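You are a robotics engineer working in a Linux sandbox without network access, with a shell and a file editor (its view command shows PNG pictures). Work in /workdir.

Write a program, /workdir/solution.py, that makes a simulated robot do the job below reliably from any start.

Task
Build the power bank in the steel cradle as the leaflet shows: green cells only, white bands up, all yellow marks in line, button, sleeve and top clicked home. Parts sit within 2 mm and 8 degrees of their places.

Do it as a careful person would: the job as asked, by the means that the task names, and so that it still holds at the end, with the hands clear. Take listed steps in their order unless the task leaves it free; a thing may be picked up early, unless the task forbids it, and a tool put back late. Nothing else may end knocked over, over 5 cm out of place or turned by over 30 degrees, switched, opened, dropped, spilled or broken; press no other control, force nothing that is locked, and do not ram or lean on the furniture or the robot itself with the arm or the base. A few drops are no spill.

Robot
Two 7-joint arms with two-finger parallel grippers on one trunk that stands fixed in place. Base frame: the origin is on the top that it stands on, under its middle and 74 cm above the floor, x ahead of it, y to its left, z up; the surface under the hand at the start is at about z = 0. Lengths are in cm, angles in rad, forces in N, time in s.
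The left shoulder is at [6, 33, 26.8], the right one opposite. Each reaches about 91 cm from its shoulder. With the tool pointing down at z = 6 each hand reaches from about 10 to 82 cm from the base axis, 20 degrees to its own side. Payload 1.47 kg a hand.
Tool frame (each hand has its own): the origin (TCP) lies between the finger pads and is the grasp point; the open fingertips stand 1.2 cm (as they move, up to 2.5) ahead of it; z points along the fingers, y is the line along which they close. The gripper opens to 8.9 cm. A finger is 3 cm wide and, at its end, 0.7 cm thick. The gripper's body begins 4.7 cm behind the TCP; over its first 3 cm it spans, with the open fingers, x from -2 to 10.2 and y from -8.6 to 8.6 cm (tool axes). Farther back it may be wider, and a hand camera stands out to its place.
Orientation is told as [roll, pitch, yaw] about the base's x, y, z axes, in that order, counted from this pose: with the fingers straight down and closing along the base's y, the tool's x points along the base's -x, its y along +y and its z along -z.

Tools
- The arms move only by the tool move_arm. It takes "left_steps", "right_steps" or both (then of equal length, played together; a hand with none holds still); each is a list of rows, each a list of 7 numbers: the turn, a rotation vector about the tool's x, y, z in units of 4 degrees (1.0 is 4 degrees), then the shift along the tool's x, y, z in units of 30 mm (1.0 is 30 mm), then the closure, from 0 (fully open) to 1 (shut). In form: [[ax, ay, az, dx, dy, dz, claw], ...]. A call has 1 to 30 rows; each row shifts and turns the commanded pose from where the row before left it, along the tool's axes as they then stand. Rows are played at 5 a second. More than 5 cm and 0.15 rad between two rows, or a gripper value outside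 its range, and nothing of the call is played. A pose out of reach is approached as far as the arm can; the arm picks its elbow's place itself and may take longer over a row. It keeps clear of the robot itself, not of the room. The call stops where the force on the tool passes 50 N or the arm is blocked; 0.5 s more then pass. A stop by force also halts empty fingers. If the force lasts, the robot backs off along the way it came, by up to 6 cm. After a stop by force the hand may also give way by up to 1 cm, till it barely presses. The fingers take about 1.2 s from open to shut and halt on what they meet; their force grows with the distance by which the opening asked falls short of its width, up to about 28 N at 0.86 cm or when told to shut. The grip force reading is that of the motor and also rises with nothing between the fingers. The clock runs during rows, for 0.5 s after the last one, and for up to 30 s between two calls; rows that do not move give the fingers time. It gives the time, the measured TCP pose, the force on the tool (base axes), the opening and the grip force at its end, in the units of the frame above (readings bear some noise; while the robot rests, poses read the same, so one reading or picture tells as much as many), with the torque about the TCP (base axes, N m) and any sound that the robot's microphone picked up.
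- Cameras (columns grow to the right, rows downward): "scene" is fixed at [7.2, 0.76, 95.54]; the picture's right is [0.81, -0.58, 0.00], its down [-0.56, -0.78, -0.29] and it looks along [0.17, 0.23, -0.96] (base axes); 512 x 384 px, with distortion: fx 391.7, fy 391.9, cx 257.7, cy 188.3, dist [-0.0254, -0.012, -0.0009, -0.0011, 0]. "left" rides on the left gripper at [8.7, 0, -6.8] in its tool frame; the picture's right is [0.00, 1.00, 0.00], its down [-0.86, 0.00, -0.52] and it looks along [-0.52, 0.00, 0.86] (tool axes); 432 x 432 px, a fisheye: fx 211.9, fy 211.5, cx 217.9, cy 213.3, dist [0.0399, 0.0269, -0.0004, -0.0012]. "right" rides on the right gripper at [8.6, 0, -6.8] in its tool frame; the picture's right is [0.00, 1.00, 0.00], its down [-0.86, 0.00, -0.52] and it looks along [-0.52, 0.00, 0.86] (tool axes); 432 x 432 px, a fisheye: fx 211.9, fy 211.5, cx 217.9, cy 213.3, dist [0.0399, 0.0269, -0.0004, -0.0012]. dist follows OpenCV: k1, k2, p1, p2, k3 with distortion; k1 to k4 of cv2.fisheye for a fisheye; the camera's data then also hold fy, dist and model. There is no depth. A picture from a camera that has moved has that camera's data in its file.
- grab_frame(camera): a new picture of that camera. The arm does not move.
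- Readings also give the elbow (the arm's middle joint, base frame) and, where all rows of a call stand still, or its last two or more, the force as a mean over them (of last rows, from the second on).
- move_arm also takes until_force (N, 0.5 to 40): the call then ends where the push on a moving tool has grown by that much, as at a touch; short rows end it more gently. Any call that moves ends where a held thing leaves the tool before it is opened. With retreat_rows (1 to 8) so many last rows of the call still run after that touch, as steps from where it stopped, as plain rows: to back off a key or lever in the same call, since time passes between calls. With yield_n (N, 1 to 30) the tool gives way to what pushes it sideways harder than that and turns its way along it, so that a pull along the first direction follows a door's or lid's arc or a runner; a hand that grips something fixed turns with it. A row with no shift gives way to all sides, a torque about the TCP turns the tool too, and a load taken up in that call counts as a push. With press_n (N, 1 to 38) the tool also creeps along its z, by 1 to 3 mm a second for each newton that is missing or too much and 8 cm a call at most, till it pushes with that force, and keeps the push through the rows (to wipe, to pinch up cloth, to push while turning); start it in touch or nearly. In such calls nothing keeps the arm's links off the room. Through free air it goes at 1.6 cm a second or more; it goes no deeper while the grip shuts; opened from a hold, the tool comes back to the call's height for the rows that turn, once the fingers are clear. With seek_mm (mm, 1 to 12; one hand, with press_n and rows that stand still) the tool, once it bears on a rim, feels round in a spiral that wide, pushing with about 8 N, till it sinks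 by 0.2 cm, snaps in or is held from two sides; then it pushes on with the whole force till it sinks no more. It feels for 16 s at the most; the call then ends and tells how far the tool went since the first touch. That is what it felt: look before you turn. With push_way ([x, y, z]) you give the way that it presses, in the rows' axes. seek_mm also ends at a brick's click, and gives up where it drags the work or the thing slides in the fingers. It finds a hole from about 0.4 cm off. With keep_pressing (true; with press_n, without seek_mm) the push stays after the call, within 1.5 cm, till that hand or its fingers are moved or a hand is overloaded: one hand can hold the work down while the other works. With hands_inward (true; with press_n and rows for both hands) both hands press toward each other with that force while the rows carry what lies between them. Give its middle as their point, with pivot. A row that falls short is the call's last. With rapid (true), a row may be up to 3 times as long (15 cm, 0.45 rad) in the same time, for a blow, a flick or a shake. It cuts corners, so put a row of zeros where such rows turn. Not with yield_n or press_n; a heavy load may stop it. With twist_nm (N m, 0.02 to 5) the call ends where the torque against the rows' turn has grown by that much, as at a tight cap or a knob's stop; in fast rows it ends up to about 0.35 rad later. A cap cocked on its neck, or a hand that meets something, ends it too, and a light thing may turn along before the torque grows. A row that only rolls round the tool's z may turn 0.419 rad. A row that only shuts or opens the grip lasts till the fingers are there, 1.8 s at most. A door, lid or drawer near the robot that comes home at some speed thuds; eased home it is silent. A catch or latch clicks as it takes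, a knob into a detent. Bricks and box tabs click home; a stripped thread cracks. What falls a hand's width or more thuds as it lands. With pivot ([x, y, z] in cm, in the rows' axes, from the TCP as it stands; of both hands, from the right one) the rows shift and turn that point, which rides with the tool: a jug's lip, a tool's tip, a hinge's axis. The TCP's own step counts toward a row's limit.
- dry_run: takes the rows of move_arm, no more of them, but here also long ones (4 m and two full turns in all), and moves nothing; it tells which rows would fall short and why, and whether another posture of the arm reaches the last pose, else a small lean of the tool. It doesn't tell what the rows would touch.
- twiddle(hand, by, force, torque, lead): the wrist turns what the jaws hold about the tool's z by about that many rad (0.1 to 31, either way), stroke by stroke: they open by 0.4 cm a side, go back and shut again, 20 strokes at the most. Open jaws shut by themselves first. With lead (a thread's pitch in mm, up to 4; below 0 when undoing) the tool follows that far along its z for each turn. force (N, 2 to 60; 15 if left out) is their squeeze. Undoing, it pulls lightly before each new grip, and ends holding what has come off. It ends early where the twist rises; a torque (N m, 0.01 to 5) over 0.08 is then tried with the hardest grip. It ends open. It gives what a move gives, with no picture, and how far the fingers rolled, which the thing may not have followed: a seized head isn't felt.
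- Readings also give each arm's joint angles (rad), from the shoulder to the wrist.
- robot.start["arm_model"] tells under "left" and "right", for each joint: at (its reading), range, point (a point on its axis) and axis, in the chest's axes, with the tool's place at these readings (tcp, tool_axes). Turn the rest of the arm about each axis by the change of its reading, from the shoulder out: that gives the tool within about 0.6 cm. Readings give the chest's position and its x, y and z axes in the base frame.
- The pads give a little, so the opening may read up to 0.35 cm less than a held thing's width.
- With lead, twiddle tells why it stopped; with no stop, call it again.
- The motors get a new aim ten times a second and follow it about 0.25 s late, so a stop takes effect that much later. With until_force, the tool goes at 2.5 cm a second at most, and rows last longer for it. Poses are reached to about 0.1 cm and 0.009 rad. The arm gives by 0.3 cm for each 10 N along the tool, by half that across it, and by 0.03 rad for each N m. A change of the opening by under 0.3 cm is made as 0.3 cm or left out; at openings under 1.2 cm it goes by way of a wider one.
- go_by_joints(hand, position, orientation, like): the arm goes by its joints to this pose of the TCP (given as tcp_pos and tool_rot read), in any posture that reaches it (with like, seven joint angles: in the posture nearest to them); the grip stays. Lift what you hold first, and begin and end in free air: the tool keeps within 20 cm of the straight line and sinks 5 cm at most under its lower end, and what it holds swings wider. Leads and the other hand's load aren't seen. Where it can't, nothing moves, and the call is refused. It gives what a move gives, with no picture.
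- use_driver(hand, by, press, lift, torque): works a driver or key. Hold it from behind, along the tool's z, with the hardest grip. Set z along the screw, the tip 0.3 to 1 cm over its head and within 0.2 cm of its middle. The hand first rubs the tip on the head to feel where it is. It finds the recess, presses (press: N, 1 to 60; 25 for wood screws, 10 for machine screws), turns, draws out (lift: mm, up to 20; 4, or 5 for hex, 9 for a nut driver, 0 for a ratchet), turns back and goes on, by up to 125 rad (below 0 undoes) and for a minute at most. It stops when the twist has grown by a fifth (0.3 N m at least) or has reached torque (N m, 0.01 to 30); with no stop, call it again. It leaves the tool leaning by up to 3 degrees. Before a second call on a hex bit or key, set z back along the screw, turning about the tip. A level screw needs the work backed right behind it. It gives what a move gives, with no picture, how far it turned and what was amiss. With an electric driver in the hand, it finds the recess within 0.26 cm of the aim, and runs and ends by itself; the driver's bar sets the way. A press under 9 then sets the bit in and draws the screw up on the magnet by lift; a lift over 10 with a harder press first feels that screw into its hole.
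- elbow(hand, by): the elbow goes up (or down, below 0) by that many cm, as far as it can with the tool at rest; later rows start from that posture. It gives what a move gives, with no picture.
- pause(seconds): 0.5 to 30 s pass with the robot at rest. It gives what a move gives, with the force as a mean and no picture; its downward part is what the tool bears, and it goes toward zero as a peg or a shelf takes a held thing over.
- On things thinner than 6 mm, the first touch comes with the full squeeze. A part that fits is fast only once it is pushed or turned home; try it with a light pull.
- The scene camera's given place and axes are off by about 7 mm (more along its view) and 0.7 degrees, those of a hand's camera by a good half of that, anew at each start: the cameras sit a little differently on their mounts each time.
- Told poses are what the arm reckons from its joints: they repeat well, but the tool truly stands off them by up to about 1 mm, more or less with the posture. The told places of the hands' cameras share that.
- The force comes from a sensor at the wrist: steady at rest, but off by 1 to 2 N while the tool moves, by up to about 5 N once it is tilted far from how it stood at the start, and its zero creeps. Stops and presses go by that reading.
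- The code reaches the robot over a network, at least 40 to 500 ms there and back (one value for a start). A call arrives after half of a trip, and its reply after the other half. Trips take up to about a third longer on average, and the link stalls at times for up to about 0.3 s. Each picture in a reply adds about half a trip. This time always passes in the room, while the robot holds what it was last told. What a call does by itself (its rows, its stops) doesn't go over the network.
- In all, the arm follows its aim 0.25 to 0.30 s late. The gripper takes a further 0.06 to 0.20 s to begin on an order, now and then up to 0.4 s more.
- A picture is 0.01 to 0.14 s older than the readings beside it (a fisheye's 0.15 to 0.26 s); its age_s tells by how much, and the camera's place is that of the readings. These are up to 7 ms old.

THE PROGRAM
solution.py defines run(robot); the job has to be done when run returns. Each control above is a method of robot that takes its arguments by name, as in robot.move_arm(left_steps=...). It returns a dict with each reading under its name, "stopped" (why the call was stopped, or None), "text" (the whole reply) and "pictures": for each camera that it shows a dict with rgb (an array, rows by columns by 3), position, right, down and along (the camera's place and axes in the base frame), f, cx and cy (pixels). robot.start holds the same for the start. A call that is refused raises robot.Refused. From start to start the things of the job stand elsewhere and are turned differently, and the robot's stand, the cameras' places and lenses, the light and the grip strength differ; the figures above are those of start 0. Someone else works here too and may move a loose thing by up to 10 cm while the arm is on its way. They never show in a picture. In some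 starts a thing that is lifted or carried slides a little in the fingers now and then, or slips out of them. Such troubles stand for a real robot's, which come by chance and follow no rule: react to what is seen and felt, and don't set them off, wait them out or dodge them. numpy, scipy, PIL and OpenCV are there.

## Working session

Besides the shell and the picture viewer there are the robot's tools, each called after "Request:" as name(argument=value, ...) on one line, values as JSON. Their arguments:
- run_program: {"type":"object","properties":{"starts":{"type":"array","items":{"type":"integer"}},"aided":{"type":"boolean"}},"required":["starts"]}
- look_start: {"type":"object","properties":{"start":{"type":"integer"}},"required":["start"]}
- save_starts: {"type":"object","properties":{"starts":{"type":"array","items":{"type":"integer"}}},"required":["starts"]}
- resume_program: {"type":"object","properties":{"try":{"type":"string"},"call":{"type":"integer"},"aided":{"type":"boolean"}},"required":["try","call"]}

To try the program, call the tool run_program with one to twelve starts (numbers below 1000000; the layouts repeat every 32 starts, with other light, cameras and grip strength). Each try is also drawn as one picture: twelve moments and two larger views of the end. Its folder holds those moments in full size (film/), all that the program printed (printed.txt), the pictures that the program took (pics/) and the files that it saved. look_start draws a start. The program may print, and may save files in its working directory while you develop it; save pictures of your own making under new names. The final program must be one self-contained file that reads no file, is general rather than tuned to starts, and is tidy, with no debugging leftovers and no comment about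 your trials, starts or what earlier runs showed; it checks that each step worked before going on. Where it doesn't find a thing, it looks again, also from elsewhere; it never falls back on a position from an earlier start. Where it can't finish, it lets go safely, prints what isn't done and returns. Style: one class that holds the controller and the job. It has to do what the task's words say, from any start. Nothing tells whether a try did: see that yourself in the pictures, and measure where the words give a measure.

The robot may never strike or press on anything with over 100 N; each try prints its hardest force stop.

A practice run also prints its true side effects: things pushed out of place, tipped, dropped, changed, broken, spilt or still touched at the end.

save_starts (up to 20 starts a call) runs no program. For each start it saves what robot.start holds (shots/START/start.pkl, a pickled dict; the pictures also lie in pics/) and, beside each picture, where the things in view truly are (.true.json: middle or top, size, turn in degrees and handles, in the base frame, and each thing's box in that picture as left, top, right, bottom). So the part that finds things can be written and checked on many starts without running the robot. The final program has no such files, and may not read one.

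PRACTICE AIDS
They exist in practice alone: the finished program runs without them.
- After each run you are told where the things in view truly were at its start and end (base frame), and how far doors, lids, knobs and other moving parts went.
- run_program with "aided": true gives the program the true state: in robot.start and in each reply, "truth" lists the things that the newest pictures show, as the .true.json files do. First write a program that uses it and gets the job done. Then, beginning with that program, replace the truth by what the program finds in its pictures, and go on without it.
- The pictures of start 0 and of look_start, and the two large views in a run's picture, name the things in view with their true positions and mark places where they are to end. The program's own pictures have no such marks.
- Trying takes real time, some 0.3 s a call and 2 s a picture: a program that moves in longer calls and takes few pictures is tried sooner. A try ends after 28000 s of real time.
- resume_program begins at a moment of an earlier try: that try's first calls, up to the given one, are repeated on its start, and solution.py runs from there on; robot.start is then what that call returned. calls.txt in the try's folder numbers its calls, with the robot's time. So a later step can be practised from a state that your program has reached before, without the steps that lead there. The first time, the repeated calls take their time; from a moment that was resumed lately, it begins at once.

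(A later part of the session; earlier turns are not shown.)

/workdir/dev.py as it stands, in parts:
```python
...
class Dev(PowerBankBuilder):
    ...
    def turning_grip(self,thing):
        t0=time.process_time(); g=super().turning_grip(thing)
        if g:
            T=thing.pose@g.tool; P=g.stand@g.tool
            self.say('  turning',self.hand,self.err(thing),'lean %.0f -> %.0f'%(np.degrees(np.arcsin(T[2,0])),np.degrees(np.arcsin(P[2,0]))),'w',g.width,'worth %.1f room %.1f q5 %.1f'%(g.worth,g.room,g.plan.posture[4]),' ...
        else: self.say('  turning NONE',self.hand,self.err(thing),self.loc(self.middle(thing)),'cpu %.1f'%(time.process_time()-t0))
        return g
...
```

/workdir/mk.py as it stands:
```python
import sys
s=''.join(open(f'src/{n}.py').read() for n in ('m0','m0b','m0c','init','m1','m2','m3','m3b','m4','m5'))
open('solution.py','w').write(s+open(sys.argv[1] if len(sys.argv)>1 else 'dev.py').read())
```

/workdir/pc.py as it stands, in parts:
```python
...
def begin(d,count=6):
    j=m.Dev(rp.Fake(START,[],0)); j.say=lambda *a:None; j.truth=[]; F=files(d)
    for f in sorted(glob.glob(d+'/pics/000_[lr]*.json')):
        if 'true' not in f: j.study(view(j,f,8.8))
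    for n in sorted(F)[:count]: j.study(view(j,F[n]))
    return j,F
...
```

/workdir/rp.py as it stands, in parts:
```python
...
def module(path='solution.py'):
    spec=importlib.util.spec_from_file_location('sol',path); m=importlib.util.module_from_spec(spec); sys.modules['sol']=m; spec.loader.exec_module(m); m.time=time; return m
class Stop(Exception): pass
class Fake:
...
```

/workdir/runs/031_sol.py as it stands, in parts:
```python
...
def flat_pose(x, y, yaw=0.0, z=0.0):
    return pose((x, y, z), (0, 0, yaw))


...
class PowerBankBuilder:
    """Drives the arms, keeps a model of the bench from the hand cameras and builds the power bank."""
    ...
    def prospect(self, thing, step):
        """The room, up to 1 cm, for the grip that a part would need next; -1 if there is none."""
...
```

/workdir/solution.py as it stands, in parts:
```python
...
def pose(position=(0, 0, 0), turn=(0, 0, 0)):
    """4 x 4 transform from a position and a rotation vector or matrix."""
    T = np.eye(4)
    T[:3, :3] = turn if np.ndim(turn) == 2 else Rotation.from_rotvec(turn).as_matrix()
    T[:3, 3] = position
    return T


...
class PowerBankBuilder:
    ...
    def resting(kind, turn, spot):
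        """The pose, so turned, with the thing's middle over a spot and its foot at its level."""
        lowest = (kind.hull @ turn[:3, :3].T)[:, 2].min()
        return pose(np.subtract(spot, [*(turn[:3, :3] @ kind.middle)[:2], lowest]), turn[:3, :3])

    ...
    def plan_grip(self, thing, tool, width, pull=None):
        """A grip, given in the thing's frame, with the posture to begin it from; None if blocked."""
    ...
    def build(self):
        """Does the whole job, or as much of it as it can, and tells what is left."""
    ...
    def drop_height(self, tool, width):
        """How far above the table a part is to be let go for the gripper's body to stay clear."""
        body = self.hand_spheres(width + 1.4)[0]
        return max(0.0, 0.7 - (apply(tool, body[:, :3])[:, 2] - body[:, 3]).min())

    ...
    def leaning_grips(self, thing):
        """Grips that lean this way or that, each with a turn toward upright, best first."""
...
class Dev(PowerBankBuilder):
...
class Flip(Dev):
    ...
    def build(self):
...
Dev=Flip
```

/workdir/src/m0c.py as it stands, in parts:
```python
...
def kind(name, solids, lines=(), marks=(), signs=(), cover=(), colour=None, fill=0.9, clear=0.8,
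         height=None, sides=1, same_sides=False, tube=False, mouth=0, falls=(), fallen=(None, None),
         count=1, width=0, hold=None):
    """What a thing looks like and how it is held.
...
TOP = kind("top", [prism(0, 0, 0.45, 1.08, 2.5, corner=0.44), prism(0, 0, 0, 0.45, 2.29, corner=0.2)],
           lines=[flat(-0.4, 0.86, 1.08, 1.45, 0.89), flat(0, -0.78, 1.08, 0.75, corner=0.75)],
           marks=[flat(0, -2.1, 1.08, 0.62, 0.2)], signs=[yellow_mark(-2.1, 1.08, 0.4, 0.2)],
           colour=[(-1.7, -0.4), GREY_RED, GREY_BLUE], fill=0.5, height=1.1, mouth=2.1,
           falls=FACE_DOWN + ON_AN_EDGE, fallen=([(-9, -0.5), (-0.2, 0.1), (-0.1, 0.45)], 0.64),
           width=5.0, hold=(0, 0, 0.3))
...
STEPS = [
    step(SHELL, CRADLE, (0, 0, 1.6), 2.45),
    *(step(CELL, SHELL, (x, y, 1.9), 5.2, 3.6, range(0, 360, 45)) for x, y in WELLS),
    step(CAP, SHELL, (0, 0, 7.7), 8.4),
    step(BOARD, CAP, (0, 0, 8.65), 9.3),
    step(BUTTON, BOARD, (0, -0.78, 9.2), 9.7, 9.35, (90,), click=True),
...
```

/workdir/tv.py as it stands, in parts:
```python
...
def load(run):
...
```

```bash
cd /workdir; for s in 6003 6005 6009; do echo "#### $s"; grep -v "look_for\|route\|move_arm\|held s" runs/034_start$s/dev.txt | cut -c1-190 | head -48; done
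```

```text
#### 6003
[1 t7 p0] HAND left
[1 t7 p0] SAB plan 0 /workdir/runs/034_start6003
[7 t23 p2]   turning left top err [ 0.11  0.05 -0.05] 0.1 tilt 0/0 lean -20 -> 70 w 5.0 worth 6.1 room 4.0 q5 0.6 cpu 1.7
[10 t30 p3] LOSE cell [-8.44 -1.34  3.25] 3 cell err [-0.03  0.04 -0.05] 0.0 tilt 0/0
[10 t30 p3] == take left top err [ 0.06  0.06 -0.05] 0.1 tilt 0/0 [ -4.28 -18.74   0.55] cost 0.6 room 4.0 tries 0
[28 t65 p7]     go_by_joints  tcp [-14.6  -32.77  16.55] foot 14.85 F [ 0.2 -0.6 -1. ] op 1.4 ['heard: thud', 'stopped (left hand): the held thing left the tool']
[29 t67 p7] LOSE top [-15.55 -31.2   15.27] 0 top err [-11.22 -12.41  14.67] -96.4 tilt 58/0
[30 t69 p7] SAB setback the top slipped out of the fingers
[42 t107 p10]   turning left top err [ 0.02  0.06 -0.07] -0.0 tilt 180/180 lean 50 -> -40 w 5.0 worth 4.1 room 0.8 q5 2.0 cpu 6.1
[42 t107 p10] == take left top err [ 0.02  0.06 -0.07] -0.0 tilt 180/180 [ -6.24 -20.88   0.53] cost 2.7 room 0.8 tries 0
[62 t160 p14] LOSE top [ -5.5  -26.27   4.76] 0 top err [ 0.86 -5.4   4.16] 60.5 tilt 90/180
[63 t162 p14] SAB setback the top slipped out of the fingers
[70 t182 p16]   turning left top err [ 0.01  0.01 -0.07] -0.5 tilt 180/180 lean -35 -> 55 w 5.0 worth 4.9 room 4.0 q5 1.2 cpu 5.6
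[70 t182 p16] == take left top err [ 0.01  0.01 -0.07] -0.5 tilt 180/180 [ -6.33 -22.57   0.53] cost 1.1 room 4.0 tries 0
[95 t238 p20] LOSE top [ -5.54 -26.32   2.43] 0 top err [ 0.83 -3.76  1.83] -58.4 tilt 90/180
[97 t239 p21]   put down [ -5.68 -28.57  11.12] [(array([ -5.52, -26.39,   2.5 ]), 90)]
[97 t239 p21] SAB done top 1.5707963267948966
[112 t274 p25]   turning left top err [ 0.07  0.04 -0.  ] -44.1 tilt 90/90 lean 0 -> 0 w 1.1 worth 1.4 room 4.0 q5 0.0 cpu 5.0
[112 t274 p25]   turning NONE right top err [ 0.07  0.04 -0.  ] -44.1 tilt 90/90 [ -5.3  -26.37   2.5 ] cpu 1.0
[112 t274 p25] == take left top err [ 0.07  0.04 -0.  ] -44.1 tilt 90/90 [ -5.3  -26.37   2.5 ] cost 0.6 room 4.0 tries 0
[134 t323 p29] LOSE top [ -8.38 -26.32   2.48] 0 top err [-3.    0.08 -0.02] -54.7 tilt 90/92
[136 t324 p30]   put down [ -8.4  -26.29  11.44] [(array([ -8.5 , -26.43,   2.5 ]), 90)]
[149 t358 p34]   turning left top err [0.04 0.04 0.  ] -149.2 tilt 90/90 lean 0 -> 0 w 1.1 worth 1.4 room 4.0 q5 -0.1 cpu 4.7
[149 t358 p34]   turning NONE right top err [0.04 0.04 0.  ] -149.2 tilt 90/90 [ -8.42 -26.45   2.5 ] cpu 0.9
[149 t358 p34] == take left top err [0.04 0.04 0.  ] -149.2 tilt 90/90 [ -8.42 -26.45   2.5 ] cost 0.4 room 4.0 tries 0
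[171 t407 p38] LOSE top [ -5.4  -26.38   2.52] 0 top err [3.03 0.11 0.02] -22.1 tilt 90/92
[173 t408 p39]   put down [ -5.38 -26.36  11.38] [(array([ -5.54, -26.55,   2.5 ]), 90)]
[187 t451 p43]   turning left top err [0.16 0.47 0.  ] -178.2 tilt 90/90 lean -0 -> -0 w 1.1 worth 1.4 room 4.0 q5 0.0 cpu 4.1
[187 t451 p43]   turning NONE right top err [0.16 0.47 0.  ] -178.2 tilt 90/90 [ -5.43 -26.09   2.5 ] cpu 0.5
[187 t451 p43] == take left top err [0.16 0.47 0.  ] -178.2 tilt 90/90 [ -5.43 -26.09   2.5 ] cost 0.5 room 4.0 tries 0
[209 t497 p47] LOSE top [ -8.47 -26.36   2.48] 0 top err [-2.95  0.27 -0.02] -29.7 tilt 90/92
[211 t498 p48]   put down [ -8.47 -26.34  11.49] [(array([ -8.63, -26.49,   2.5 ]), 90)]
[235 t555 p56]   turning left top err [ 0.13  0.06 -0.  ] -43.6 tilt 90/90 lean 0 -> 0 w 1.1 worth 1.4 room 4.0 q5 -0.1 cpu 3.5
[235 t555 p56]   turning NONE right top err [ 0.13  0.06 -0.  ] -43.6 tilt 90/90 [ -8.58 -26.39   2.5 ] cpu 0.6
[235 t555 p56] == take left top err [ 0.13  0.06 -0.  ] -43.6 tilt 90/90 [ -8.58 -26.39   2.5 ] cost 0.5 room 4.0 tries 0
[257 t599 p60] LOSE top [ -5.52 -26.24   2.5 ] 0 top err [3.13 0.12 0.  ] 89.4 tilt 90/92
[259 t600 p61]   put down [ -5.5  -26.28  11.37] [(array([ -5.67, -26.38,   2.5 ]), 90)]
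[277 t644 p67]   turning left top err [0.06 0.05 0.  ] -113.0 tilt 90/90 lean 0 -> 0 w 1.1 worth 1.4 room 4.0 q5 0.0 cpu 4.7
[277 t644 p67]   turning NONE right top err [0.06 0.05 0.  ] -113.0 tilt 90/90 [ -5.56 -26.35   2.5 ] cpu 0.6
[277 t644 p67] == take left top err [0.06 0.05 0.  ] -113.0 tilt 90/90 [ -5.56 -26.35   2.5 ] cost 0.6 room 4.0 tries 0
[299 t690 p71] LOSE top [ -5.48 -26.25   2.47] 0 top err [ 0.15  0.14 -0.03] -5.2 tilt 90/92
[301 t691 p72]   put down [ -5.36 -26.27  11.44] [(array([ -5.62, -26.39,   2.5 ]), 90)]
[320 t739 p78]   turning left top err [ 0.11  0.04 -0.  ] -44.2 tilt 90/90 lean 0 -> 0 w 1.1 worth 1.4 room 4.0 q5 0.0 cpu 5.0
[320 t739 p78]   turning NONE right top err [ 0.11  0.04 -0.  ] -44.2 tilt 90/90 [ -5.5  -26.38   2.5 ] cpu 1.0
[320 t739 p78] == take left top err [ 0.11  0.04 -0.  ] -44.2 tilt 90/90 [ -5.5  -26.38   2.5 ] cost 0.5 room 4.0 tries 0
[342 t791 p82] LOSE top [ -8.49 -26.31   2.51] 0 top err [-2.97  0.03  0.01] -157.5 tilt 90/92
[344 t792 p83]   put down [ -8.43 -26.4   11.47] [(array([ -8.6 , -26.49,   2.5 ]), 90)]
[362 t840 p89]   turning left top err [0.06 0.1  0.  ] -27.6 tilt 90/90 lean -0 -> -0 w 1.1 worth 1.3 room 4.0 q5 -0.1 cpu 5.8
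#### 6005
[2 t11 p0] HAND left
[2 t11 p0] SAB plan 2 /workdir/runs/034_start6005
[8 t27 p2]   turning left board err [ 0.05  0.07 -0.05] -0.5 tilt 0/0 lean -30 -> 60 w 3.8 worth 4.1 room 3.8 q5 0.6 cpu 3.7
[12 t39 p3] == take left board err [ 0.12  0.11 -0.05] -0.7 tilt 0/0 [ 5.07 -9.2   0.75] cost 0.8 room 3.8 tries 0
[25 t68 p6] LOSE board [ 5.07 -9.2   0.75] 6 board err [ 0.12  0.09 -0.05] -0.1 tilt 0/0
[25 t68 p6] SAB setback the fingers did not close on the board as they should
[29 t77 p7] LOSE cell [21.53 -7.75  3.25] 7 cell err [ 0.19  0.07 -0.05] 0.0 tilt 0/0
[33 t91 p8] LOSE board [ 6.99 -8.31  0.75] 1 board err [ 1.03 -0.04 -0.05] -179.3 tilt 180/0
[36 t102 p9] LOSE board [ 4.49 -8.08  0.75] 1 board err [-1.47  0.19 -0.05] -1.4 tilt 180/0
[40 t115 p10] LOSE board [ 7.57 -6.74  1.78] 1 board err [1.62 1.53 0.98] 87.1 tilt 99/0
[40 t115 p10]   turning left board err [ 0.13  0.13 -0.05] 0.1 tilt 0/0 lean -30 -> 60 w 3.8 worth 3.5 room 1.0 q5 -0.3 cpu 3.8
[40 t115 p10] == take left board err [ 0.13  0.13 -0.05] 0.1 tilt 0/0 [ 6.09 -8.13  0.75] cost 3.0 room 1.0 tries 0
[54 t152 p13] LOSE board [ 6.07 -8.15  0.75] 5 board err [ 0.09  0.05 -0.05] -0.0 tilt 0/0
[54 t152 p13] SAB setback the fingers did not close on the board as they should
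[62 t172 p15]   turning NONE left board err [ 0.13  0.09 -0.05] -0.1 tilt 0/0 [ 7.05 -7.22  0.75] cpu 0.2
[62 t172 p15] SAB none board
[62 t172 p15]   turning left top err [ 0.17  0.04 -0.05] -0.3 tilt 0/0 lean -20 -> 70 w 5.0 worth 5.2 room 1.1 q5 0.5 cpu 9.2
[62 t172 p15] == take left top err [ 0.17  0.04 -0.05] -0.3 tilt 0/0 [ 10.23 -22.06   0.55] cost 2.4 room 1.1 tries 0
[87 t237 p19] LOSE top [11.    4.21  2.45] 0 top err [ 0.85 26.42  1.85] 104.9 tilt 90/0
[89 t238 p20]   put down [ 8.92  5.   10.84] [(array([11. ,  4.2,  2.5]), 90)]
[89 t238 p20] SAB done top 1.5707963267948966
[109 t304 p25]   turning left top err [0.16 0.14 0.  ] 0.2 tilt 90/90 lean -35 -> 55 w 5.0 worth 5.0 room 4.0 q5 0.8 cpu 3.7
[109 t304 p25] == take left top err [0.16 0.14 0.  ] 0.2 tilt 90/90 [11.18  4.33  2.5 ] cost 1.0 room 4.0 tries 0
[133 t368 p29] LOSE top [-6.86 10.09  0.48] 0 top err [-17.92   5.78  -2.02] -173.0 tilt 0/90
[135 t369 p30]   put down [-6.04  9.76 11.12] [(array([-6.96, 10.05,  0.6 ]), 0)]
[139 t384 p31] SAB RECOVERED top err [ 0.15  0.06 -0.05] 0.2 tilt 0/0
[139 t384 p31]   turning left cap err [ 0.17  0.19 -0.  ] -0.4 tilt 0/0 lean 60 -> -50 w 4.45 worth 0.2 room -0.4 q5 1.3 cpu 1.9
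[139 t384 p31] == take left cap err [ 0.17  0.19 -0.  ] -0.4 tilt 0/0 [ 6.2  10.47  0.45] cost 7.2 room -0.4 tries 0
[164 t443 p35] LOSE cap [ 2.12 10.14  3.18] 0 cap err [-4.18 -0.46  2.26] -150.4 tilt 110/0
[166 t445 p36]   put down [-0.28  7.98 13.49] [(array([-0.62,  8.28,  0.8 ]), 169)]
[166 t445 p36] SAB done cap 1.92
[174 t473 p38] LOSE cap [-0.3   8.6   0.45] 1 cap err [ 0.33  0.33 -0.35] -176.6 tilt 0/169
[184 t512 p41] LOSE cap [-0.65  8.28  0.45] 1 cap err [ 0.01  0.01 -0.35] -85.5 tilt 0/169
[191 t538 p43] LOSE cap [-0.42  8.5   0.45] 1 cap err [ 0.25  0.24 -0.35] -179.3 tilt 0/169
[202 t571 p46] LOSE cap [-0.76  8.2   0.45] 1 cap err [-0.04 -0.05 -0.35] -4.5 tilt 0/169
[229 t632 p54] LOSE cell [27.86 -4.95  3.25] 8 cell err [ 0.22  0.07 -0.05] 0.0 tilt 0/0
[232 t639 p55] LOSE cell [ 9.39 -3.44  3.25] 8 cell err [ 0.15  0.09 -0.05] 0.0 tilt 0/0
[236 t647 p56] LOSE cap [19.62 16.48  2.23] 4 cap err [20.29  8.2   1.43] 47.1 tilt 90/169
[248 t674 p60] LOSE cap [-0.64  8.31  0.45] 3 cap err [ 0.01  0.01 -0.35] -1.5 tilt 0/169
[255 t697 p62] LOSE cap [-0.52  8.31  0.45] 1 cap err [ 0.12  0.02 -0.35] 177.5 tilt 0/169
[274 t766 p67] LOSE cap [-0.49  8.63  0.45] 1 cap err [ 0.17  0.36 -0.35] -85.5 tilt 0/169
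[277 t779 p68]   turning left cap err [ 0.08  0.08 -0.35] 90.1 tilt 180/169 lean -0 -> -0 w 4.45 worth 0.2 room 4.0 q5 0.2 cpu 4.5
[277 t779 p68]   turning right cap err [ 0.08  0.08 -0.35] 90.1 tilt 180/169 lean 0 -> 0 w 4.45 worth 0.0 room 3.5 q5 -0.1 cpu 2.8
[277 t779 p68] == take left cap err [ 0.08  0.08 -0.35] 90.1 tilt 180/169 [-0.6   8.34  0.45] cost 0.9 room 4.0 tries 0
[287 t809 p71] LOSE cap [-0.54  8.41  0.45] 4 cap err [ 0.13  0.16 -0.35] 88.2 tilt 180/169
Setback: the cap is not where it was.
[297 t834 p74] LOSE cap [13.87 16.16  2.23] 2 cap err [14.56  7.9   1.43] 46.4 tilt 90/169
[301 t851 p75] LOSE cell [19.06 11.45  3.25] 8 cell err [ 0.26  0.06 -0.05] 0.0 tilt 0/0
#### 6009
[2 t7 p0] HAND left
[2 t7 p0] SAB plan 0 /workdir/runs/034_start6009
[16 t48 p4]   turning left top err [ 0.06 -0.01 -0.05] 0.3 tilt 0/0 lean -20 -> 70 w 5.0 worth 6.1 room 4.0 q5 -0.3 cpu 6.1
[16 t48 p4] == take left top err [ 0.06 -0.01 -0.05] 0.3 tilt 0/0 [  4.68 -14.05   0.55] cost 0.8 room 4.0 tries 0
[40 t107 p8] LOSE top [ -3.01 -13.32   2.53] 0 top err [-7.69  0.68  1.93] -114.0 tilt 90/0
[42 t108 p9]   put down [ -4.37 -15.23  10.89] [(array([ -2.98, -13.35,   2.5 ]), 90)]
[42 t108 p9] SAB done top 1.5707963267948966
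[55 t151 p13]   turning left top err [-0.17 -0.18 -0.  ] 179.3 tilt 90/90 lean 65 -> -25 w 5.0 worth 5.0 room 1.8 q5 0.7 cpu 10.3
[55 t151 p13] == take left top err [-0.17 -0.18 -0.  ] 179.3 tilt 90/90 [ -3.17 -13.54   2.5 ] cost 1.5 room 1.8 tries 0
[79 t224 p17] LOSE top [ -3.1  -16.42   0.5 ] 0 top err [-0.04 -3.06 -2.  ] -150.5 tilt 0/90
[81 t226 p18]   put down [ -3.09 -16.45  11.25] [(array([ -3.14, -16.39,   0.6 ]), 0)]
[84 t242 p19] SAB RECOVERED top err [-0.01  0.01 -0.05] -0.4 tilt 0/0
[84 t242 p19]   turning left  lean 0 -> 63 w 1.2 worth 4.4 room 4.0 q5 -0.3 cpu 4.8
[84 t242 p19] == take left  [12.81  7.71  0.55] cost 1.0 room 4.0 tries 0
[108 t303 p23] LOSE button [  8.82 -10.43   0.8 ] 0 button err [ -4.02 -18.04   0.2 ] 0.0 tilt 63/0
[110 t304 p24]   put down [  7.17 -10.8   11.22] [(array([  8.4 , -10.39,   0.6 ]), 90)]
[110 t304 p24] SAB done button 1.1
[114 t314 p25]   EXAMINED button err [ 0.03  0.02 -0.05] 0.0 tilt 0/90 -> [('button err [ 0.03  0.02 -0.05] 0.0 tilt 0/90', array([0., 0., 1.]), np.float64(0.91), 0)]
[114 t314 p25] SAB RECOVERED button err [ 0.03  0.02 -0.05] 0.0 tilt 0/90
[114 t314 p25]   turning NONE left board err [ 0.05  0.11 -0.05] 0.4 tilt 0/0 [-14.08 -16.76   0.75] cpu 3.8
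[114 t314 p25] SAB none board
[114 t314 p25] END 1 cpu 134 MB 855 mount [ 0.21 -0.06  0.87]
```

```bash
cd /workdir && grep -v "look_for\|route\|move_arm\|held s\|LOSE cell" runs/034_start6005/dev.txt | cut -c1-150 | tail -n +46 | grep -v "LOSE cap.*\] 1 cap" | head -70; grep -c look_for runs/034_start6005/dev.txt; tail -n 9 runs/034_start6009/dev.txt | cut -c1-170
```

```text
[316 t898 p79]   turning right cap err [ 0.02  0.19 -0.35] -179.1 tilt 180/169 lean -0 -> -0 w 4.45 worth 0.0 room 3.5 q5 -0.0 cpu 2.7
[316 t898 p79] == take left cap err [ 0.02  0.19 -0.35] -179.1 tilt 180/169 [-0.69  8.44  0.45] cost 1.2 room 4.0 tries 0
[339 t984 p83] LOSE cap [11.14  4.11  0.4 ] 0 cap err [11.72 -4.19 -0.5 ] -149.3 tilt 180/169
[341 t985 p84]   put down [11.49  5.51 11.09] [(array([10.92,  3.81,  0.8 ]), 169)]
[378 t1107 p95] LOSE cap [ 9.77 16.11  2.23] 2 cap err [-1.04 12.34  1.43] -72.0 tilt 90/169
[378 t1107 p95]   turning left cap err [ 0.09  0.15 -0.35] -87.9 tilt 180/169 lean 65 -> -45 w 4.45 worth 4.0 room 1.3 q5 1.0 cpu 5.3
[378 t1107 p95] == take left cap err [ 0.09  0.15 -0.35] -87.9 tilt 180/169 [10.9   3.92  0.45] cost 2.2 room 1.3 tries 0
[403 t1170 p99] LOSE cap [-9.98 -1.9   3.05] 0 cap err [-20.9   -5.76   2.25] -28.9 tilt 70/170
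[405 t1171 p100] LOSE button [-12.74  -8.76   0.55] 8 button err [ 0.13  0.1  -0.05] 0.0 tilt 0/0
[405 t1171 p100]   put down [-8.11 -0.16 12.39] [(array([-11.68,  -4.46,   0.8 ]), 169)]
[430 t1261 p108] LOSE cap [-11.63  -4.4    0.45] 2 cap err [-0.01  0.09 -0.35] 175.7 tilt 0/169
[445 t1306 p113]   turning left cap err [ 0.05  0.11 -0.35] 89.6 tilt 180/169 lean 60 -> -50 w 4.45 worth 3.3 room 1.5 q5 -0.5 cpu 1.8
[445 t1306 p113] == take left cap err [ 0.05  0.11 -0.35] 89.6 tilt 180/169 [-11.57  -4.35   0.45] cost 2.8 room 1.5 tries 0
Setback: the fingers met something beside the cap.
[457 t1338 p115]   turning left cap err [ 0.01 -0.06 -0.35] 89.8 tilt 180/169 lean 60 -> -50 w 4.45 worth 2.1 room 1.4 q5 -0.5 cpu 3.9
[457 t1338 p115] == take left cap err [ 0.01 -0.06 -0.35] 89.8 tilt 180/169 [-11.61  -4.51   0.45] cost 7.8 room 1.4 tries 0
Setback: the fingers met something beside the cap.
[467 t1365 p117]   turning left cap err [-0.05  0.15 -0.35] 88.2 tilt 180/169 lean 65 -> -45 w 4.45 worth 0.9 room 0.4 q5 -0.5 cpu 3.5
[467 t1365 p117]   turning right cap err [-0.05  0.15 -0.35] 88.2 tilt 180/169 lean 60 -> -50 w 4.45 worth -1.2 room 0.2 q5 1.2 cpu 7.6
[467 t1365 p117] == take left cap err [-0.05  0.15 -0.35] 88.2 tilt 180/169 [-11.67  -4.3    0.45] cost 14.1 room 0.4 tries 0
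Setback: the fingers met something beside the cap.
[477 t1407 p119]   turning left cap err [-0.11  0.12 -0.35] 88.6 tilt 180/169 lean 0 -> 0 w 4.45 worth 0.5 room 1.1 q5 0.2 cpu 4.4
[477 t1407 p119]   turning right cap err [-0.11  0.12 -0.35] 88.6 tilt 180/169 lean 30 -> 30 w 4.45 worth -1.7 room 1.2 q5 0.6 cpu 6.3
[477 t1407 p119] == take left cap err [-0.11  0.12 -0.35] 88.6 tilt 180/169 [-11.73  -4.32   0.45] cost 1.9 room 1.1 tries 0
[502 t1487 p123] LOSE cap [-15.81  -1.95   0.49] 0 cap err [-4.21  2.54 -0.31] -59.7 tilt 180/170
[504 t1488 p124]   put down [-15.83  -1.94  11.01] [(array([-15.82,  -2.08,   0.8 ]), 169)]
[519 t1543 p129]   turning left cap err [-0.07  0.16 -0.35] -85.1 tilt 180/169 lean 65 -> -45 w 4.45 worth 3.7 room 0.8 q5 -0.4 cpu 3.7
[519 t1543 p129] == take left cap err [-0.07  0.16 -0.35] -85.1 tilt 180/169 [-15.87  -1.91   0.45] cost 5.7 room 0.8 tries 0
Setback: the fingers met something beside the cap.
[535 t1585 p131]   turning left cap err [-0.03  0.21 -0.35] -87.7 tilt 180/169 lean 65 -> -45 w 4.45 worth 3.0 room 1.1 q5 -0.6 cpu 4.0
[535 t1585 p131]   turning right cap err [-0.03  0.21 -0.35] -87.7 tilt 180/169 lean -30 -> -30 w 4.45 worth -2.0 room 1.0 q5 -0.4 cpu 5.1
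[535 t1585 p131] == take left cap err [-0.03  0.21 -0.35] -87.7 tilt 180/169 [-15.84  -1.86   0.45] cost 9.2 room 1.1 tries 0
Setback: the fingers met something beside the cap.
[545 t1614 p133]   turning left cap err [ 0.03  0.18 -0.35] -88.9 tilt 180/169 lean 65 -> -45 w 4.45 worth 1.8 room 1.0 q5 -0.8 cpu 4.8
[545 t1614 p133]   turning right cap err [ 0.03  0.18 -0.35] -88.9 tilt 180/169 lean 30 -> 30 w 4.45 worth -2.0 room 1.0 q5 -0.4 cpu 5.1
[545 t1614 p133] == take left cap err [ 0.03  0.18 -0.35] -88.9 tilt 180/169 [-15.77  -1.88   0.45] cost 11.1 room 1.0 tries 0
Setback: the fingers met something beside the cap.
[555 t1645 p135]   turning left cap err [ 0.17  0.16 -0.35] -89.0 tilt 180/169 lean 65 -> -45 w 4.45 worth 0.7 room 1.3 q5 -0.8 cpu 7.3
[555 t1645 p135]   turning right cap err [ 0.17  0.16 -0.35] -89.0 tilt 180/169 lean -30 -> -30 w 4.45 worth -2.0 room 1.0 q5 -0.5 cpu 7.1
[555 t1645 p135] == take left cap err [ 0.17  0.16 -0.35] -89.0 tilt 180/169 [-15.63  -1.91   0.45] cost 18.3 room 1.3 tries 0
Setback: the fingers met something beside the cap.
[565 t1680 p137]   turning left cap err [ 0.01  0.2  -0.35] -88.0 tilt 180/169 lean -0 -> -0 w 4.45 worth 0.6 room 2.7 q5 -0.1 cpu 6.3
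[565 t1680 p137]   turning right cap err [ 0.01  0.2  -0.35] -88.0 tilt 180/169 lean -30 -> -30 w 4.45 worth -2.0 room 1.0 q5 -0.4 cpu 6.1
[565 t1680 p137] == take left cap err [ 0.01  0.2  -0.35] -88.0 tilt 180/169 [-15.8   -1.87   0.45] cost 1.7 room 2.7 tries 0
[594 t1778 p141] LOSE cap [-15.86  -1.88   0.46] 0 cap err [-0.16  0.29 -0.34] 92.9 tilt 180/170
[596 t1780 p142]   put down [-15.8   -1.92  11.06] [(array([-15.69,  -1.55,   0.8 ]), 169)]
[618 t1864 p149]   turning left cap err [ 0.08  0.31 -0.35] -179.5 tilt 180/169 lean 0 -> 0 w 4.45 worth 0.8 room 3.2 q5 0.2 cpu 4.3
[618 t1864 p149]   turning right cap err [ 0.08  0.31 -0.35] -179.5 tilt 180/169 lean 40 -> 40 w 4.45 worth -4.8 room 0.2 q5 -0.6 cpu 4.4
[618 t1864 p149] == take left cap err [ 0.08  0.31 -0.35] -179.5 tilt 180/169 [-15.66  -1.24   0.45] cost 0.7 room 3.2 tries 0
[628 t1896 p152] LOSE cap [-15.66  -1.26   0.45] 8 cap err [ 0.04  0.32 -0.35] 179.8 tilt 180/169
Setback: the cap is not where it was.
[679 t2095 p167] LOSE cap [-15.78  -1.22   0.45] 2 cap err [-0.05  0.32 -0.35] 180.0 tilt 0/169
[714 t2217 p175] LOSE cap [-14.7   -1.75   2.23] 2 cap err [ 1.03 -0.19  1.43] 87.7 tilt 90/169
[724 t2253 p178]   turning left cap err [ 0.02  0.17 -0.35] 178.9 tilt 180/169 lean 0 -> 0 w 4.45 worth 0.7 room 3.1 q5 0.3 cpu 4.8
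[724 t2253 p178]   turning right cap err [ 0.02  0.17 -0.35] 178.9 tilt 180/169 lean -30 -> -30 w 4.45 worth -2.0 room 1.0 q5 -0.4 cpu 5.4
[724 t2253 p178] == take left cap err [ 0.02  0.17 -0.35] 178.9 tilt 180/169 [-15.71  -1.39   0.45] cost 1.2 room 3.1 tries 0
[747 t2335 p182] LOSE cap [-15.89  -1.87   0.45] 0 cap err [-0.36 -0.25 -0.35] 179.1 tilt 180/171
[749 t2336 p183]   put down [-15.8   -1.81  11.09] [(array([-15.92,  -2.02,   0.8 ]), 169)]
[771 t2407 p189]   turning left cap err [ 0.08  0.29 -0.35] 90.2 tilt 180/169 lean -0 -> -0 w 4.45 worth 0.5 room 2.9 q5 0.1 cpu 11.6
[771 t2407 p189]   turning right cap err [ 0.08  0.29 -0.35] 90.2 tilt 180/169 lean -30 -> -30 w 4.45 worth -2.2 room 0.9 q5 -0.4 cpu 7.3
[771 t2407 p189] == take left cap err [ 0.08  0.29 -0.35] 90.2 tilt 180/169 [-15.85  -1.74   0.45] cost 1.8 room 2.9 tries 0
[796 t2510 p193] LOSE cap [-15.86  -1.83   0.46] 0 cap err [ 0.17  0.1  -0.34] -89.7 tilt 180/169
[798 t2511 p194]   put down [-15.86  -1.86  11.06] [(array([-15.82,  -1.85,   0.8 ]), 169)]
[809 t2540 p197]   turning left cap err [11.4  18.09  1.43] -163.9 tilt 90/169 lean 50 -> 50 w 4.45 worth -0.4 room 2.6 q5 -0.1 cpu 2.5
[809 t2540 p197]   turning NONE right cap err [11.4  18.09  1.43] -163.9 tilt 90/169 [-4.4  16.23  2.23] cpu 0.9
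[809 t2540 p197] == take left cap err [11.4  18.09  1.43] -163.9 tilt 90/169 [-4.4  16.23  2.23] cost 2.3 room 2.6 tries 0
Setback: the fingers met something beside the cap.
[835 t2606 p203]   turning left cap err [-0.15  0.07 -0.35] -178.8 tilt 180/169 lean 0 -> 0 w 4.45 worth 0.6 room 3.0 q5 0.2 cpu 6.7
[835 t2606 p203]   turning right cap err [-0.15  0.07 -0.35] -178.8 tilt 180/169 lean -30 -> -30 w 4.45 worth -2.0 room 1.0 q5 -0.4 cpu 6.2
[835 t2606 p203] == take left cap err [-0.15  0.07 -0.35] -178.8 tilt 180/169 [-15.96  -1.79   0.45] cost 1.4 room 3.0 tries 0
190
[114 t314 p25] look_for 1 False [11.58  6.49 14.94] lack [] n 10 cpu 0.5
[114 t314 p25] look_for 1 False [11.58  6.49 14.94] lack [] n 10 cpu 0.5
[114 t314 p25] look_for 1 False [11.58  6.49 14.94] lack [] n 10 cpu 0.5
[114 t314 p25] look_for 1 False [11.58  6.49 14.94] lack [] n 10 cpu 0.5
[114 t314 p25]   EXAMINED button err [ 0.03  0.02 -0.05] 0.0 tilt 0/90 -> [('button err [ 0.03  0.02 -0.05] 0.0 tilt 0/90', array([0., 0., 1.]), np.float64(0.91), 0)]
[114 t314 p25] SAB RECOVERED button err [ 0.03  0.02 -0.05] 0.0 tilt 0/90
[114 t314 p25]   turning NONE left board err [ 0.05  0.11 -0.05] 0.4 tilt 0/0 [-14.08 -16.76   0.75] cpu 3.8
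[114 t314 p25] SAB none board
[114 t314 p25] END 1 cpu 134 MB 855 mount [ 0.21 -0.06  0.87]
```

```bash
cd /workdir && cp runs/034_start6003/solution.py s034.py && cat > t10.py <<'E'
import rp,pickle,numpy as np,os
start,log=pickle.load(open('runs/034_start6003/log.pkl','rb')); pickle.dump((start,log[:113]),open('short.pkl','wb'))
m=rp.module('s034.py'); j=m.Dev(rp.Fake(start,log[:113],113)); del log; j.say=lambda *a:None
os.chdir('runs/034_start6003')
real=j.turning_grip
def tg(thing):
    if thing.pose[2,2]**2<0.1:
        print(thing.pose, j.hand)
        for o in j.leaning_grips(thing)[:400:12]:
            T=thing.pose@o.tool; put=j.resting(thing.kind,o.stand,(0,0,0))@o.tool; g=j.plan_grip(thing,o.tool,o.width)
            print('w %.1f worth %.1f turn %.2f lean %.0f -> %.0f drop %.2f'%(o.width,o.worth,o.turn,np.degrees(np.arcsin(T[2,0])),np.degrees(np.arcsin(put[2,0])),j.drop_height(put,o.width)),g and round(g.room,1))
        raise rp.Stop('x')
    return real(thing)
j.turning_grip=tg
try: j.build()
except rp.Stop as e: print(e)
E
time timeout 400 python3 t10.py 2>&1 | tail -45
```

```text
[[ 0.   -0.77  0.64 41.02]
 [ 0.   -0.64 -0.77 54.24]
 [ 1.    0.    0.    2.5 ]
 [ 0.    0.    0.    1.  ]] left
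w 5.0 worth 5.8 turn 1.57 lean -20 -> 70 drop 0.00 None
w 5.0 worth 4.9 turn 1.57 lean -35 -> 55 drop 0.00 None
w 5.0 worth 1.3 turn 0.00 lean -10 -> -10 drop 0.00 4.0
w 5.0 worth 1.2 turn 0.00 lean -20 -> -20 drop 0.00 None
w 5.0 worth 1.0 turn 0.00 lean -30 -> -30 drop 0.00 None
w 5.0 worth 0.9 turn 0.00 lean 70 -> 70 drop 0.00 1.1
w 5.0 worth 0.6 turn 0.00 lean 0 -> 0 drop 0.00 4.0
w 1.1 worth 0.4 turn 0.00 lean -10 -> -10 drop 0.00 4.0
w 1.1 worth 0.3 turn 0.00 lean -20 -> -20 drop 0.00 4.0
w 1.1 worth 0.1 turn 0.00 lean -30 -> -30 drop 0.00 2.3
w 1.1 worth -0.0 turn 0.00 lean 70 -> 70 drop 0.00 None
x
real	2m24.436s
user	2m20.448s
sys	0m2.370s
```

```bash
cd /workdir && grep -n "^\[4[4-6][0-9] \|^\[5[23][0-9] " runs/034_start6005/dev.txt | grep -v "route\|look_for" | cut -c1-200 | head -30; tail -n 12 runs/034_start6005/dev.txt | cut -c1-160; cat dr.py | head -30
```

```text
162:[445 t1306 p113]   turning left cap err [ 0.05  0.11 -0.35] 89.6 tilt 180/169 lean 60 -> -50 w 4.45 worth 3.3 room 1.5 q5 -0.5 cpu 1.8
163:[445 t1306 p113] == take left cap err [ 0.05  0.11 -0.35] 89.6 tilt 180/169 [-11.57  -4.35   0.45] cost 2.8 room 1.5 tries 0
164:[455 t1335 p115]     move_arm  tcp [-9.45 -2.65  3.04]  F [-0.5 -0.5  0.2] op 5.8 ['stopped in row 7 (left hand): touch']
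165:[456 t1336 p115]     move_arm  tcp [-9.46 -2.65  3.07]  F [-0.1 -0.7  0.1] op 5.8 ['stopped in row 2 (left hand): touch']
167:[457 t1338 p115]   turning left cap err [ 0.01 -0.06 -0.35] 89.8 tilt 180/169 lean 60 -> -50 w 4.45 worth 2.1 room 1.4 q5 -0.5 cpu 3.9
168:[457 t1338 p115] == take left cap err [ 0.01 -0.06 -0.35] 89.8 tilt 180/169 [-11.61  -4.51   0.45] cost 7.8 room 1.4 tries 0
169:[465 t1361 p117]     move_arm  tcp [-9.51 -2.53  3.  ]  F [-0.4 -0.5  0.2] op 5.8 ['stopped in row 7 (left hand): touch']
170:[466 t1363 p117]     move_arm  tcp [-9.53 -2.48  3.05]  F [-0.5 -0.5 -0.1] op 5.8 ['stopped in row 2 (left hand): touch']
172:[467 t1365 p117]   turning left cap err [-0.05  0.15 -0.35] 88.2 tilt 180/169 lean 65 -> -45 w 4.45 worth 0.9 room 0.4 q5 -0.5 cpu 3.5
173:[467 t1365 p117]   turning right cap err [-0.05  0.15 -0.35] 88.2 tilt 180/169 lean 60 -> -50 w 4.45 worth -1.2 room 0.2 q5 1.2 cpu 7.6
174:[467 t1365 p117] == take left cap err [-0.05  0.15 -0.35] 88.2 tilt 180/169 [-11.67  -4.3    0.45] cost 14.1 room 0.4 tries 0
195:[533 t1581 p131]     move_arm  tcp [-12.98  -2.84   3.1 ]  F [-1.5 -0.8  1.3] op 5.88 ['stopped in row 7 (left hand): touch']
196:[534 t1583 p131]     move_arm  tcp [-12.99  -2.81   3.05]  F [-1.  -1.4  1.2] op 5.88 ['stopped in row 3 (left hand): touch']
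198:[535 t1585 p131]   turning left cap err [-0.03  0.21 -0.35] -87.7 tilt 180/169 lean 65 -> -45 w 4.45 worth 3.0 room 1.1 q5 -0.6 cpu 4.0
199:[535 t1585 p131]   turning right cap err [-0.03  0.21 -0.35] -87.7 tilt 180/169 lean -30 -> -30 w 4.45 worth -2.0 room 1.0 q5 -0.4 cpu 5.1
200:[535 t1585 p131] == take left cap err [-0.03  0.21 -0.35] -87.7 tilt 180/169 [-15.84  -1.86   0.45] cost 9.2 room 1.1 tries 0
[1086 t3506 p268] look_for 77 True [-7.83 12.03 15.01] lack ['cap'] n 10 cpu 11.2
[1090 t3524 p269] look_for 44 True [-4.84 -6.91 20.99] lack ['cap'] n 10 cpu 10.7
[1095 t3543 p270] look_for 35 True [-7.77 -9.32 14.99] lack ['cap'] n 10 cpu 10.8
[1099 t3561 p271] look_for 32 True [-14.78  -9.92  15.01] lack ['cap'] n 10 cpu 7.4
[1104 t3578 p272] LOSE cap [-14.79  -1.89   2.23] 1 cap err [ 0.92 -0.25  1.43] -83.5 tilt 90/169
[1104 t3578 p272] look_for 31 True [ 1.19 -9.81 15.01] lack ['cap'] n 10 cpu 9.4
[1108 t3592 p273] look_for 107 True [-15.85  -6.88  21.  ] lack ['cap'] n 10 cpu 9.2
[1111 t3605 p274] look_for 60 True [ 3.16 -3.86 15.01] lack ['cap'] n 10 cpu 10.4
[1114 t3620 p275] look_for 39 True [-15.91   6.5   15.04] lack ['cap'] n 10 cpu 7.6
[1117 t3632 p276] look_for 32 True [ 0.01 -1.41 14.97] lack [] n 10 cpu 5.9
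[1117 t3632 p276] SAB RECOVERED cap err [-0.09  0.12 -0.35] 2.0 tilt 0/169
[1117 t3632 p276] END 1 cpu 2035 MB 855 mount [-0.37 -0.08  0.45]
import rp,pickle,glob,numpy as np,cv2
m=rp.module(); globals().update({k:v for k,v in vars(m).items() if not k.startswith('__')})
KN={k.name:k for k in PARTS+[CRADLE,BENCH,LEAFLET]}
def extract():
    """small case files: state+picture per view"""
    import os; os.makedirs('cases',exist_ok=True)
    for run in sorted(glob.glob('runs/0*/log.pkl')):
        d=run[:-8]; name=d[5:].replace('_start','_')
        if int(name[:3])<28 or glob.glob(f'cases/{name}_*'): continue
        drops=pickle.load(open(d+'/drops.pkl','rb')) if os.path.exists(d+'/drops.pkl') else []
        L=open(d+'/dev.txt').read().split('\n'); dumps=pickle.load(open(d+'/dumps.pkl','rb')); extra=[]
        for i,l in enumerate(L):
            if 'slipped' in l and not drops and any('is to be seen' in x for x in L[i:]) and not any('slipped' in x for x in L[i+1:]):
                extra.append((int(L[i-1].split(' p')[1].split(']')[0]),l.split()[2]))
        if not drops and not extra: continue
        start,log=pickle.load(open(run,'rb')); st=dict(start); pics=[]
        for c,a,r in log:
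            if r is None: continue
            st.update(r)
            if c=='grab_frame': pics.append(({k:v for k,v in st.items() if k not in('pictures','text')},a['camera'],r['pictures'][a['camera']]))
        for p,k in extra:
            ps=list(range(p+1,min(p+9,len(pics)+1))); seen=[t for q in ps for t in pics[q-1][0]['truth'] if m.NAMES.get(t['name'])==k]
            du=dumps[-1] if dumps else None
            T=[t for q in pics for t in q[0]['truth'] if t['name']=='steel cradle'][0]; C=flat_pose(*T['centre'][:2],np.radians(T['yaw']))
            mount=du['mount'] if du else pose([float(x) for x in L[-2].split('[')[-1].strip(']').split()])
            drops.append(dict(k=0 if k=='shell' else 9,pics=ps,truth=seen[0] if seen else None,fell=C,mount=mount,stack=du['stack'] if du else [('cradle',C,np.eye(4))],others=[o for o in du['others'] if o[0]!=k] if du else [('bench',C)]))
        for x in drops:
            x['views']=[pics[p-1] for p in x['pics']]; x['start']={k:v for k,v in start.items() if k!='pictures'}
            pickle.dump(x,open(f"cases/{name}_{x['pics'][-1]}.pkl",'wb'))
def case(f):
```

```bash
cd /workdir && python3 mk.py && cat > t11.py <<'E'
from pc import *
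start,log=pickle.load(open('short.pkl','rb'))
import pc; pc.START=start
j,F=begin('runs/034_start6003',8); del j.body_spheres; j.state=dict(log[111][2]); j.hand='left'; j.step=STEPS[9]
j.loose=[t for t in j.loose if t.kind is not TOP]; print([t.kind.name for t in j.loose]); j.unseen*=0
for yaw in np.arange(8)*np.pi/4:
    t=Record(kind=TOP,pose=j.resting(TOP,flat_pose(0,0,yaw)@pose(turn=(0,-np.pi/2,0)),(41,54,0)),perched=False); j.loose.append(t); t0=time.time()
    g=m.PowerBankBuilder.turning_grip(j,t); j.loose.pop()
    print(t.pose[:3,2],'prospect',j.prospect(t,j.step),g and (round(g.worth,1),g.width,round(g.stand[2,2],2)),'%.0fs'%(time.time()-t0),flush=True)
E
time timeout 400 python3 t11.py
```

```text
['shell', 'cell', 'cell', 'button', 'cap', 'board', 'cell', 'sleeve', 'cell']Traceback (most recent call last):
  File "/workdir/t11.py", line 8, in <module>
    g=m.PowerBankBuilder.turning_grip(j,t); j.loose.pop()
  File "/workdir/solution.py", line 2021, in turning_grip
    grip = clear and self.plan_grip(thing, option.tool, option.width)
                     ~~~~~~~~~~~~~~^^^^^^^^^^^^^^^^^^^^^^^^^^^^^^^^^^
  File "/workdir/solution.py", line 1592, in plan_grip
    plan = self.plan_way(way, self.surroundings(gape, ignore=[thing]))
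                              ~~~~~~~~~~~~~~~~~^^^^^^^^^^^^^^^^^^^^^^
  File "/workdir/solution.py", line 456, in surroundings
    fixed = np.vstack([self.body_spheres(other, self.arms[other].rest),
                       ~~~~~~~~~~~~~~~~~^^^^^^^^^^^^^^^^^^^^^^^^^^^^^^
  File "/workdir/solution.py", line 442, in body_spheres
    links = self.links(arm, (self.joints(hand) if posture is None else posture)[None])[0]
                             ~~~~~~~~~~~^^^^^^
  File "/workdir/solution.py", line 295, in joints
    return self.reading("joint angles", hand)
           ~~~~~~~~~~~~^^^^^^^^^^^^^^^^^^^^^^
  File "/workdir/solution.py", line 292, in reading
    return np.array(self.state[f"{hand or self.hand}_{name}"], float)
                    ~~~~~~~~~~^^^^^^^^^^^^^^^^^^^^^^^^^^^^^^^
KeyError: 'right_joint angles'

real	0m39.213s
user	0m38.221s
sys	0m0.476s
```

```bash
cd /workdir && ls runs/034_start6005/pics | grep -E "^(44|45|46|52|53)[0-9]_.*png" | tr '\n' ' '; python3 - <<'E'
import cv2,numpy as np,glob
d='runs/034_start6005/pics/'
fs=[f for f in sorted(glob.glob(d+'*left.png'),key=lambda f:int(f.split('/')[-1].split('_')[0])) if int(f.split('/')[-1].split('_')[0]) in list(range(385,392))+list(range(449,458))+list(range(526,535))]
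print(fs); cv2.imwrite('v/a.png',np.hstack([cv2.imread(f) for f in fs[-3:]]))
E
sed -i 's/j.state=dict(log\[111\]\[2\])/[j.state.update(e[2]) for e in log if e[2]]/' t11.py; time timeout 400 python3 t11.py
```

```text
440_left.png 444_left.png 457_left.png 461_left.png 464_left.png 468_left.png 526_left.png 529_left.png 539_left.png ['runs/034_start6005/pics/390_left.png', 'runs/034_start6005/pics/457_left.png', 'runs/034_start6005/pics/526_left.png', 'runs/034_start6005/pics/529_left.png']
['shell', 'cell', 'cell', 'button', 'cap', 'board', 'cell', 'sleeve', 'cell']
[-1.  0.  0.] prospect 1 (np.float64(5.0), 5.0, np.float64(1.0)) 8s
[-0.71 -0.71  0.  ] prospect 1 (np.float64(1.4), 5.0, np.float64(0.0)) 7s
[-0. -1.  0.] prospect 1 (np.float64(1.3), 5.0, np.float64(0.0)) 5s
[ 0.71 -0.71  0.  ] prospect 1 (np.float64(1.4), 1.1, np.float64(0.0)) 6s
[ 1. -0.  0.] prospect 1 (np.float64(1.4), 1.1, np.float64(0.0)) 6s
[0.71 0.71 0.  ] prospect 1 (np.float64(1.4), 5.0, np.float64(0.0)) 7s
[0. 1. 0.] prospect 1 (np.float64(5.0), 5.0, np.float64(1.0)) 5s
[-0.71  0.71  0.  ] prospect 1 (np.float64(5.1), 5.0, np.float64(1.0)) 10s
real	1m25.643s
user	1m24.335s
sys	0m1.249s
```

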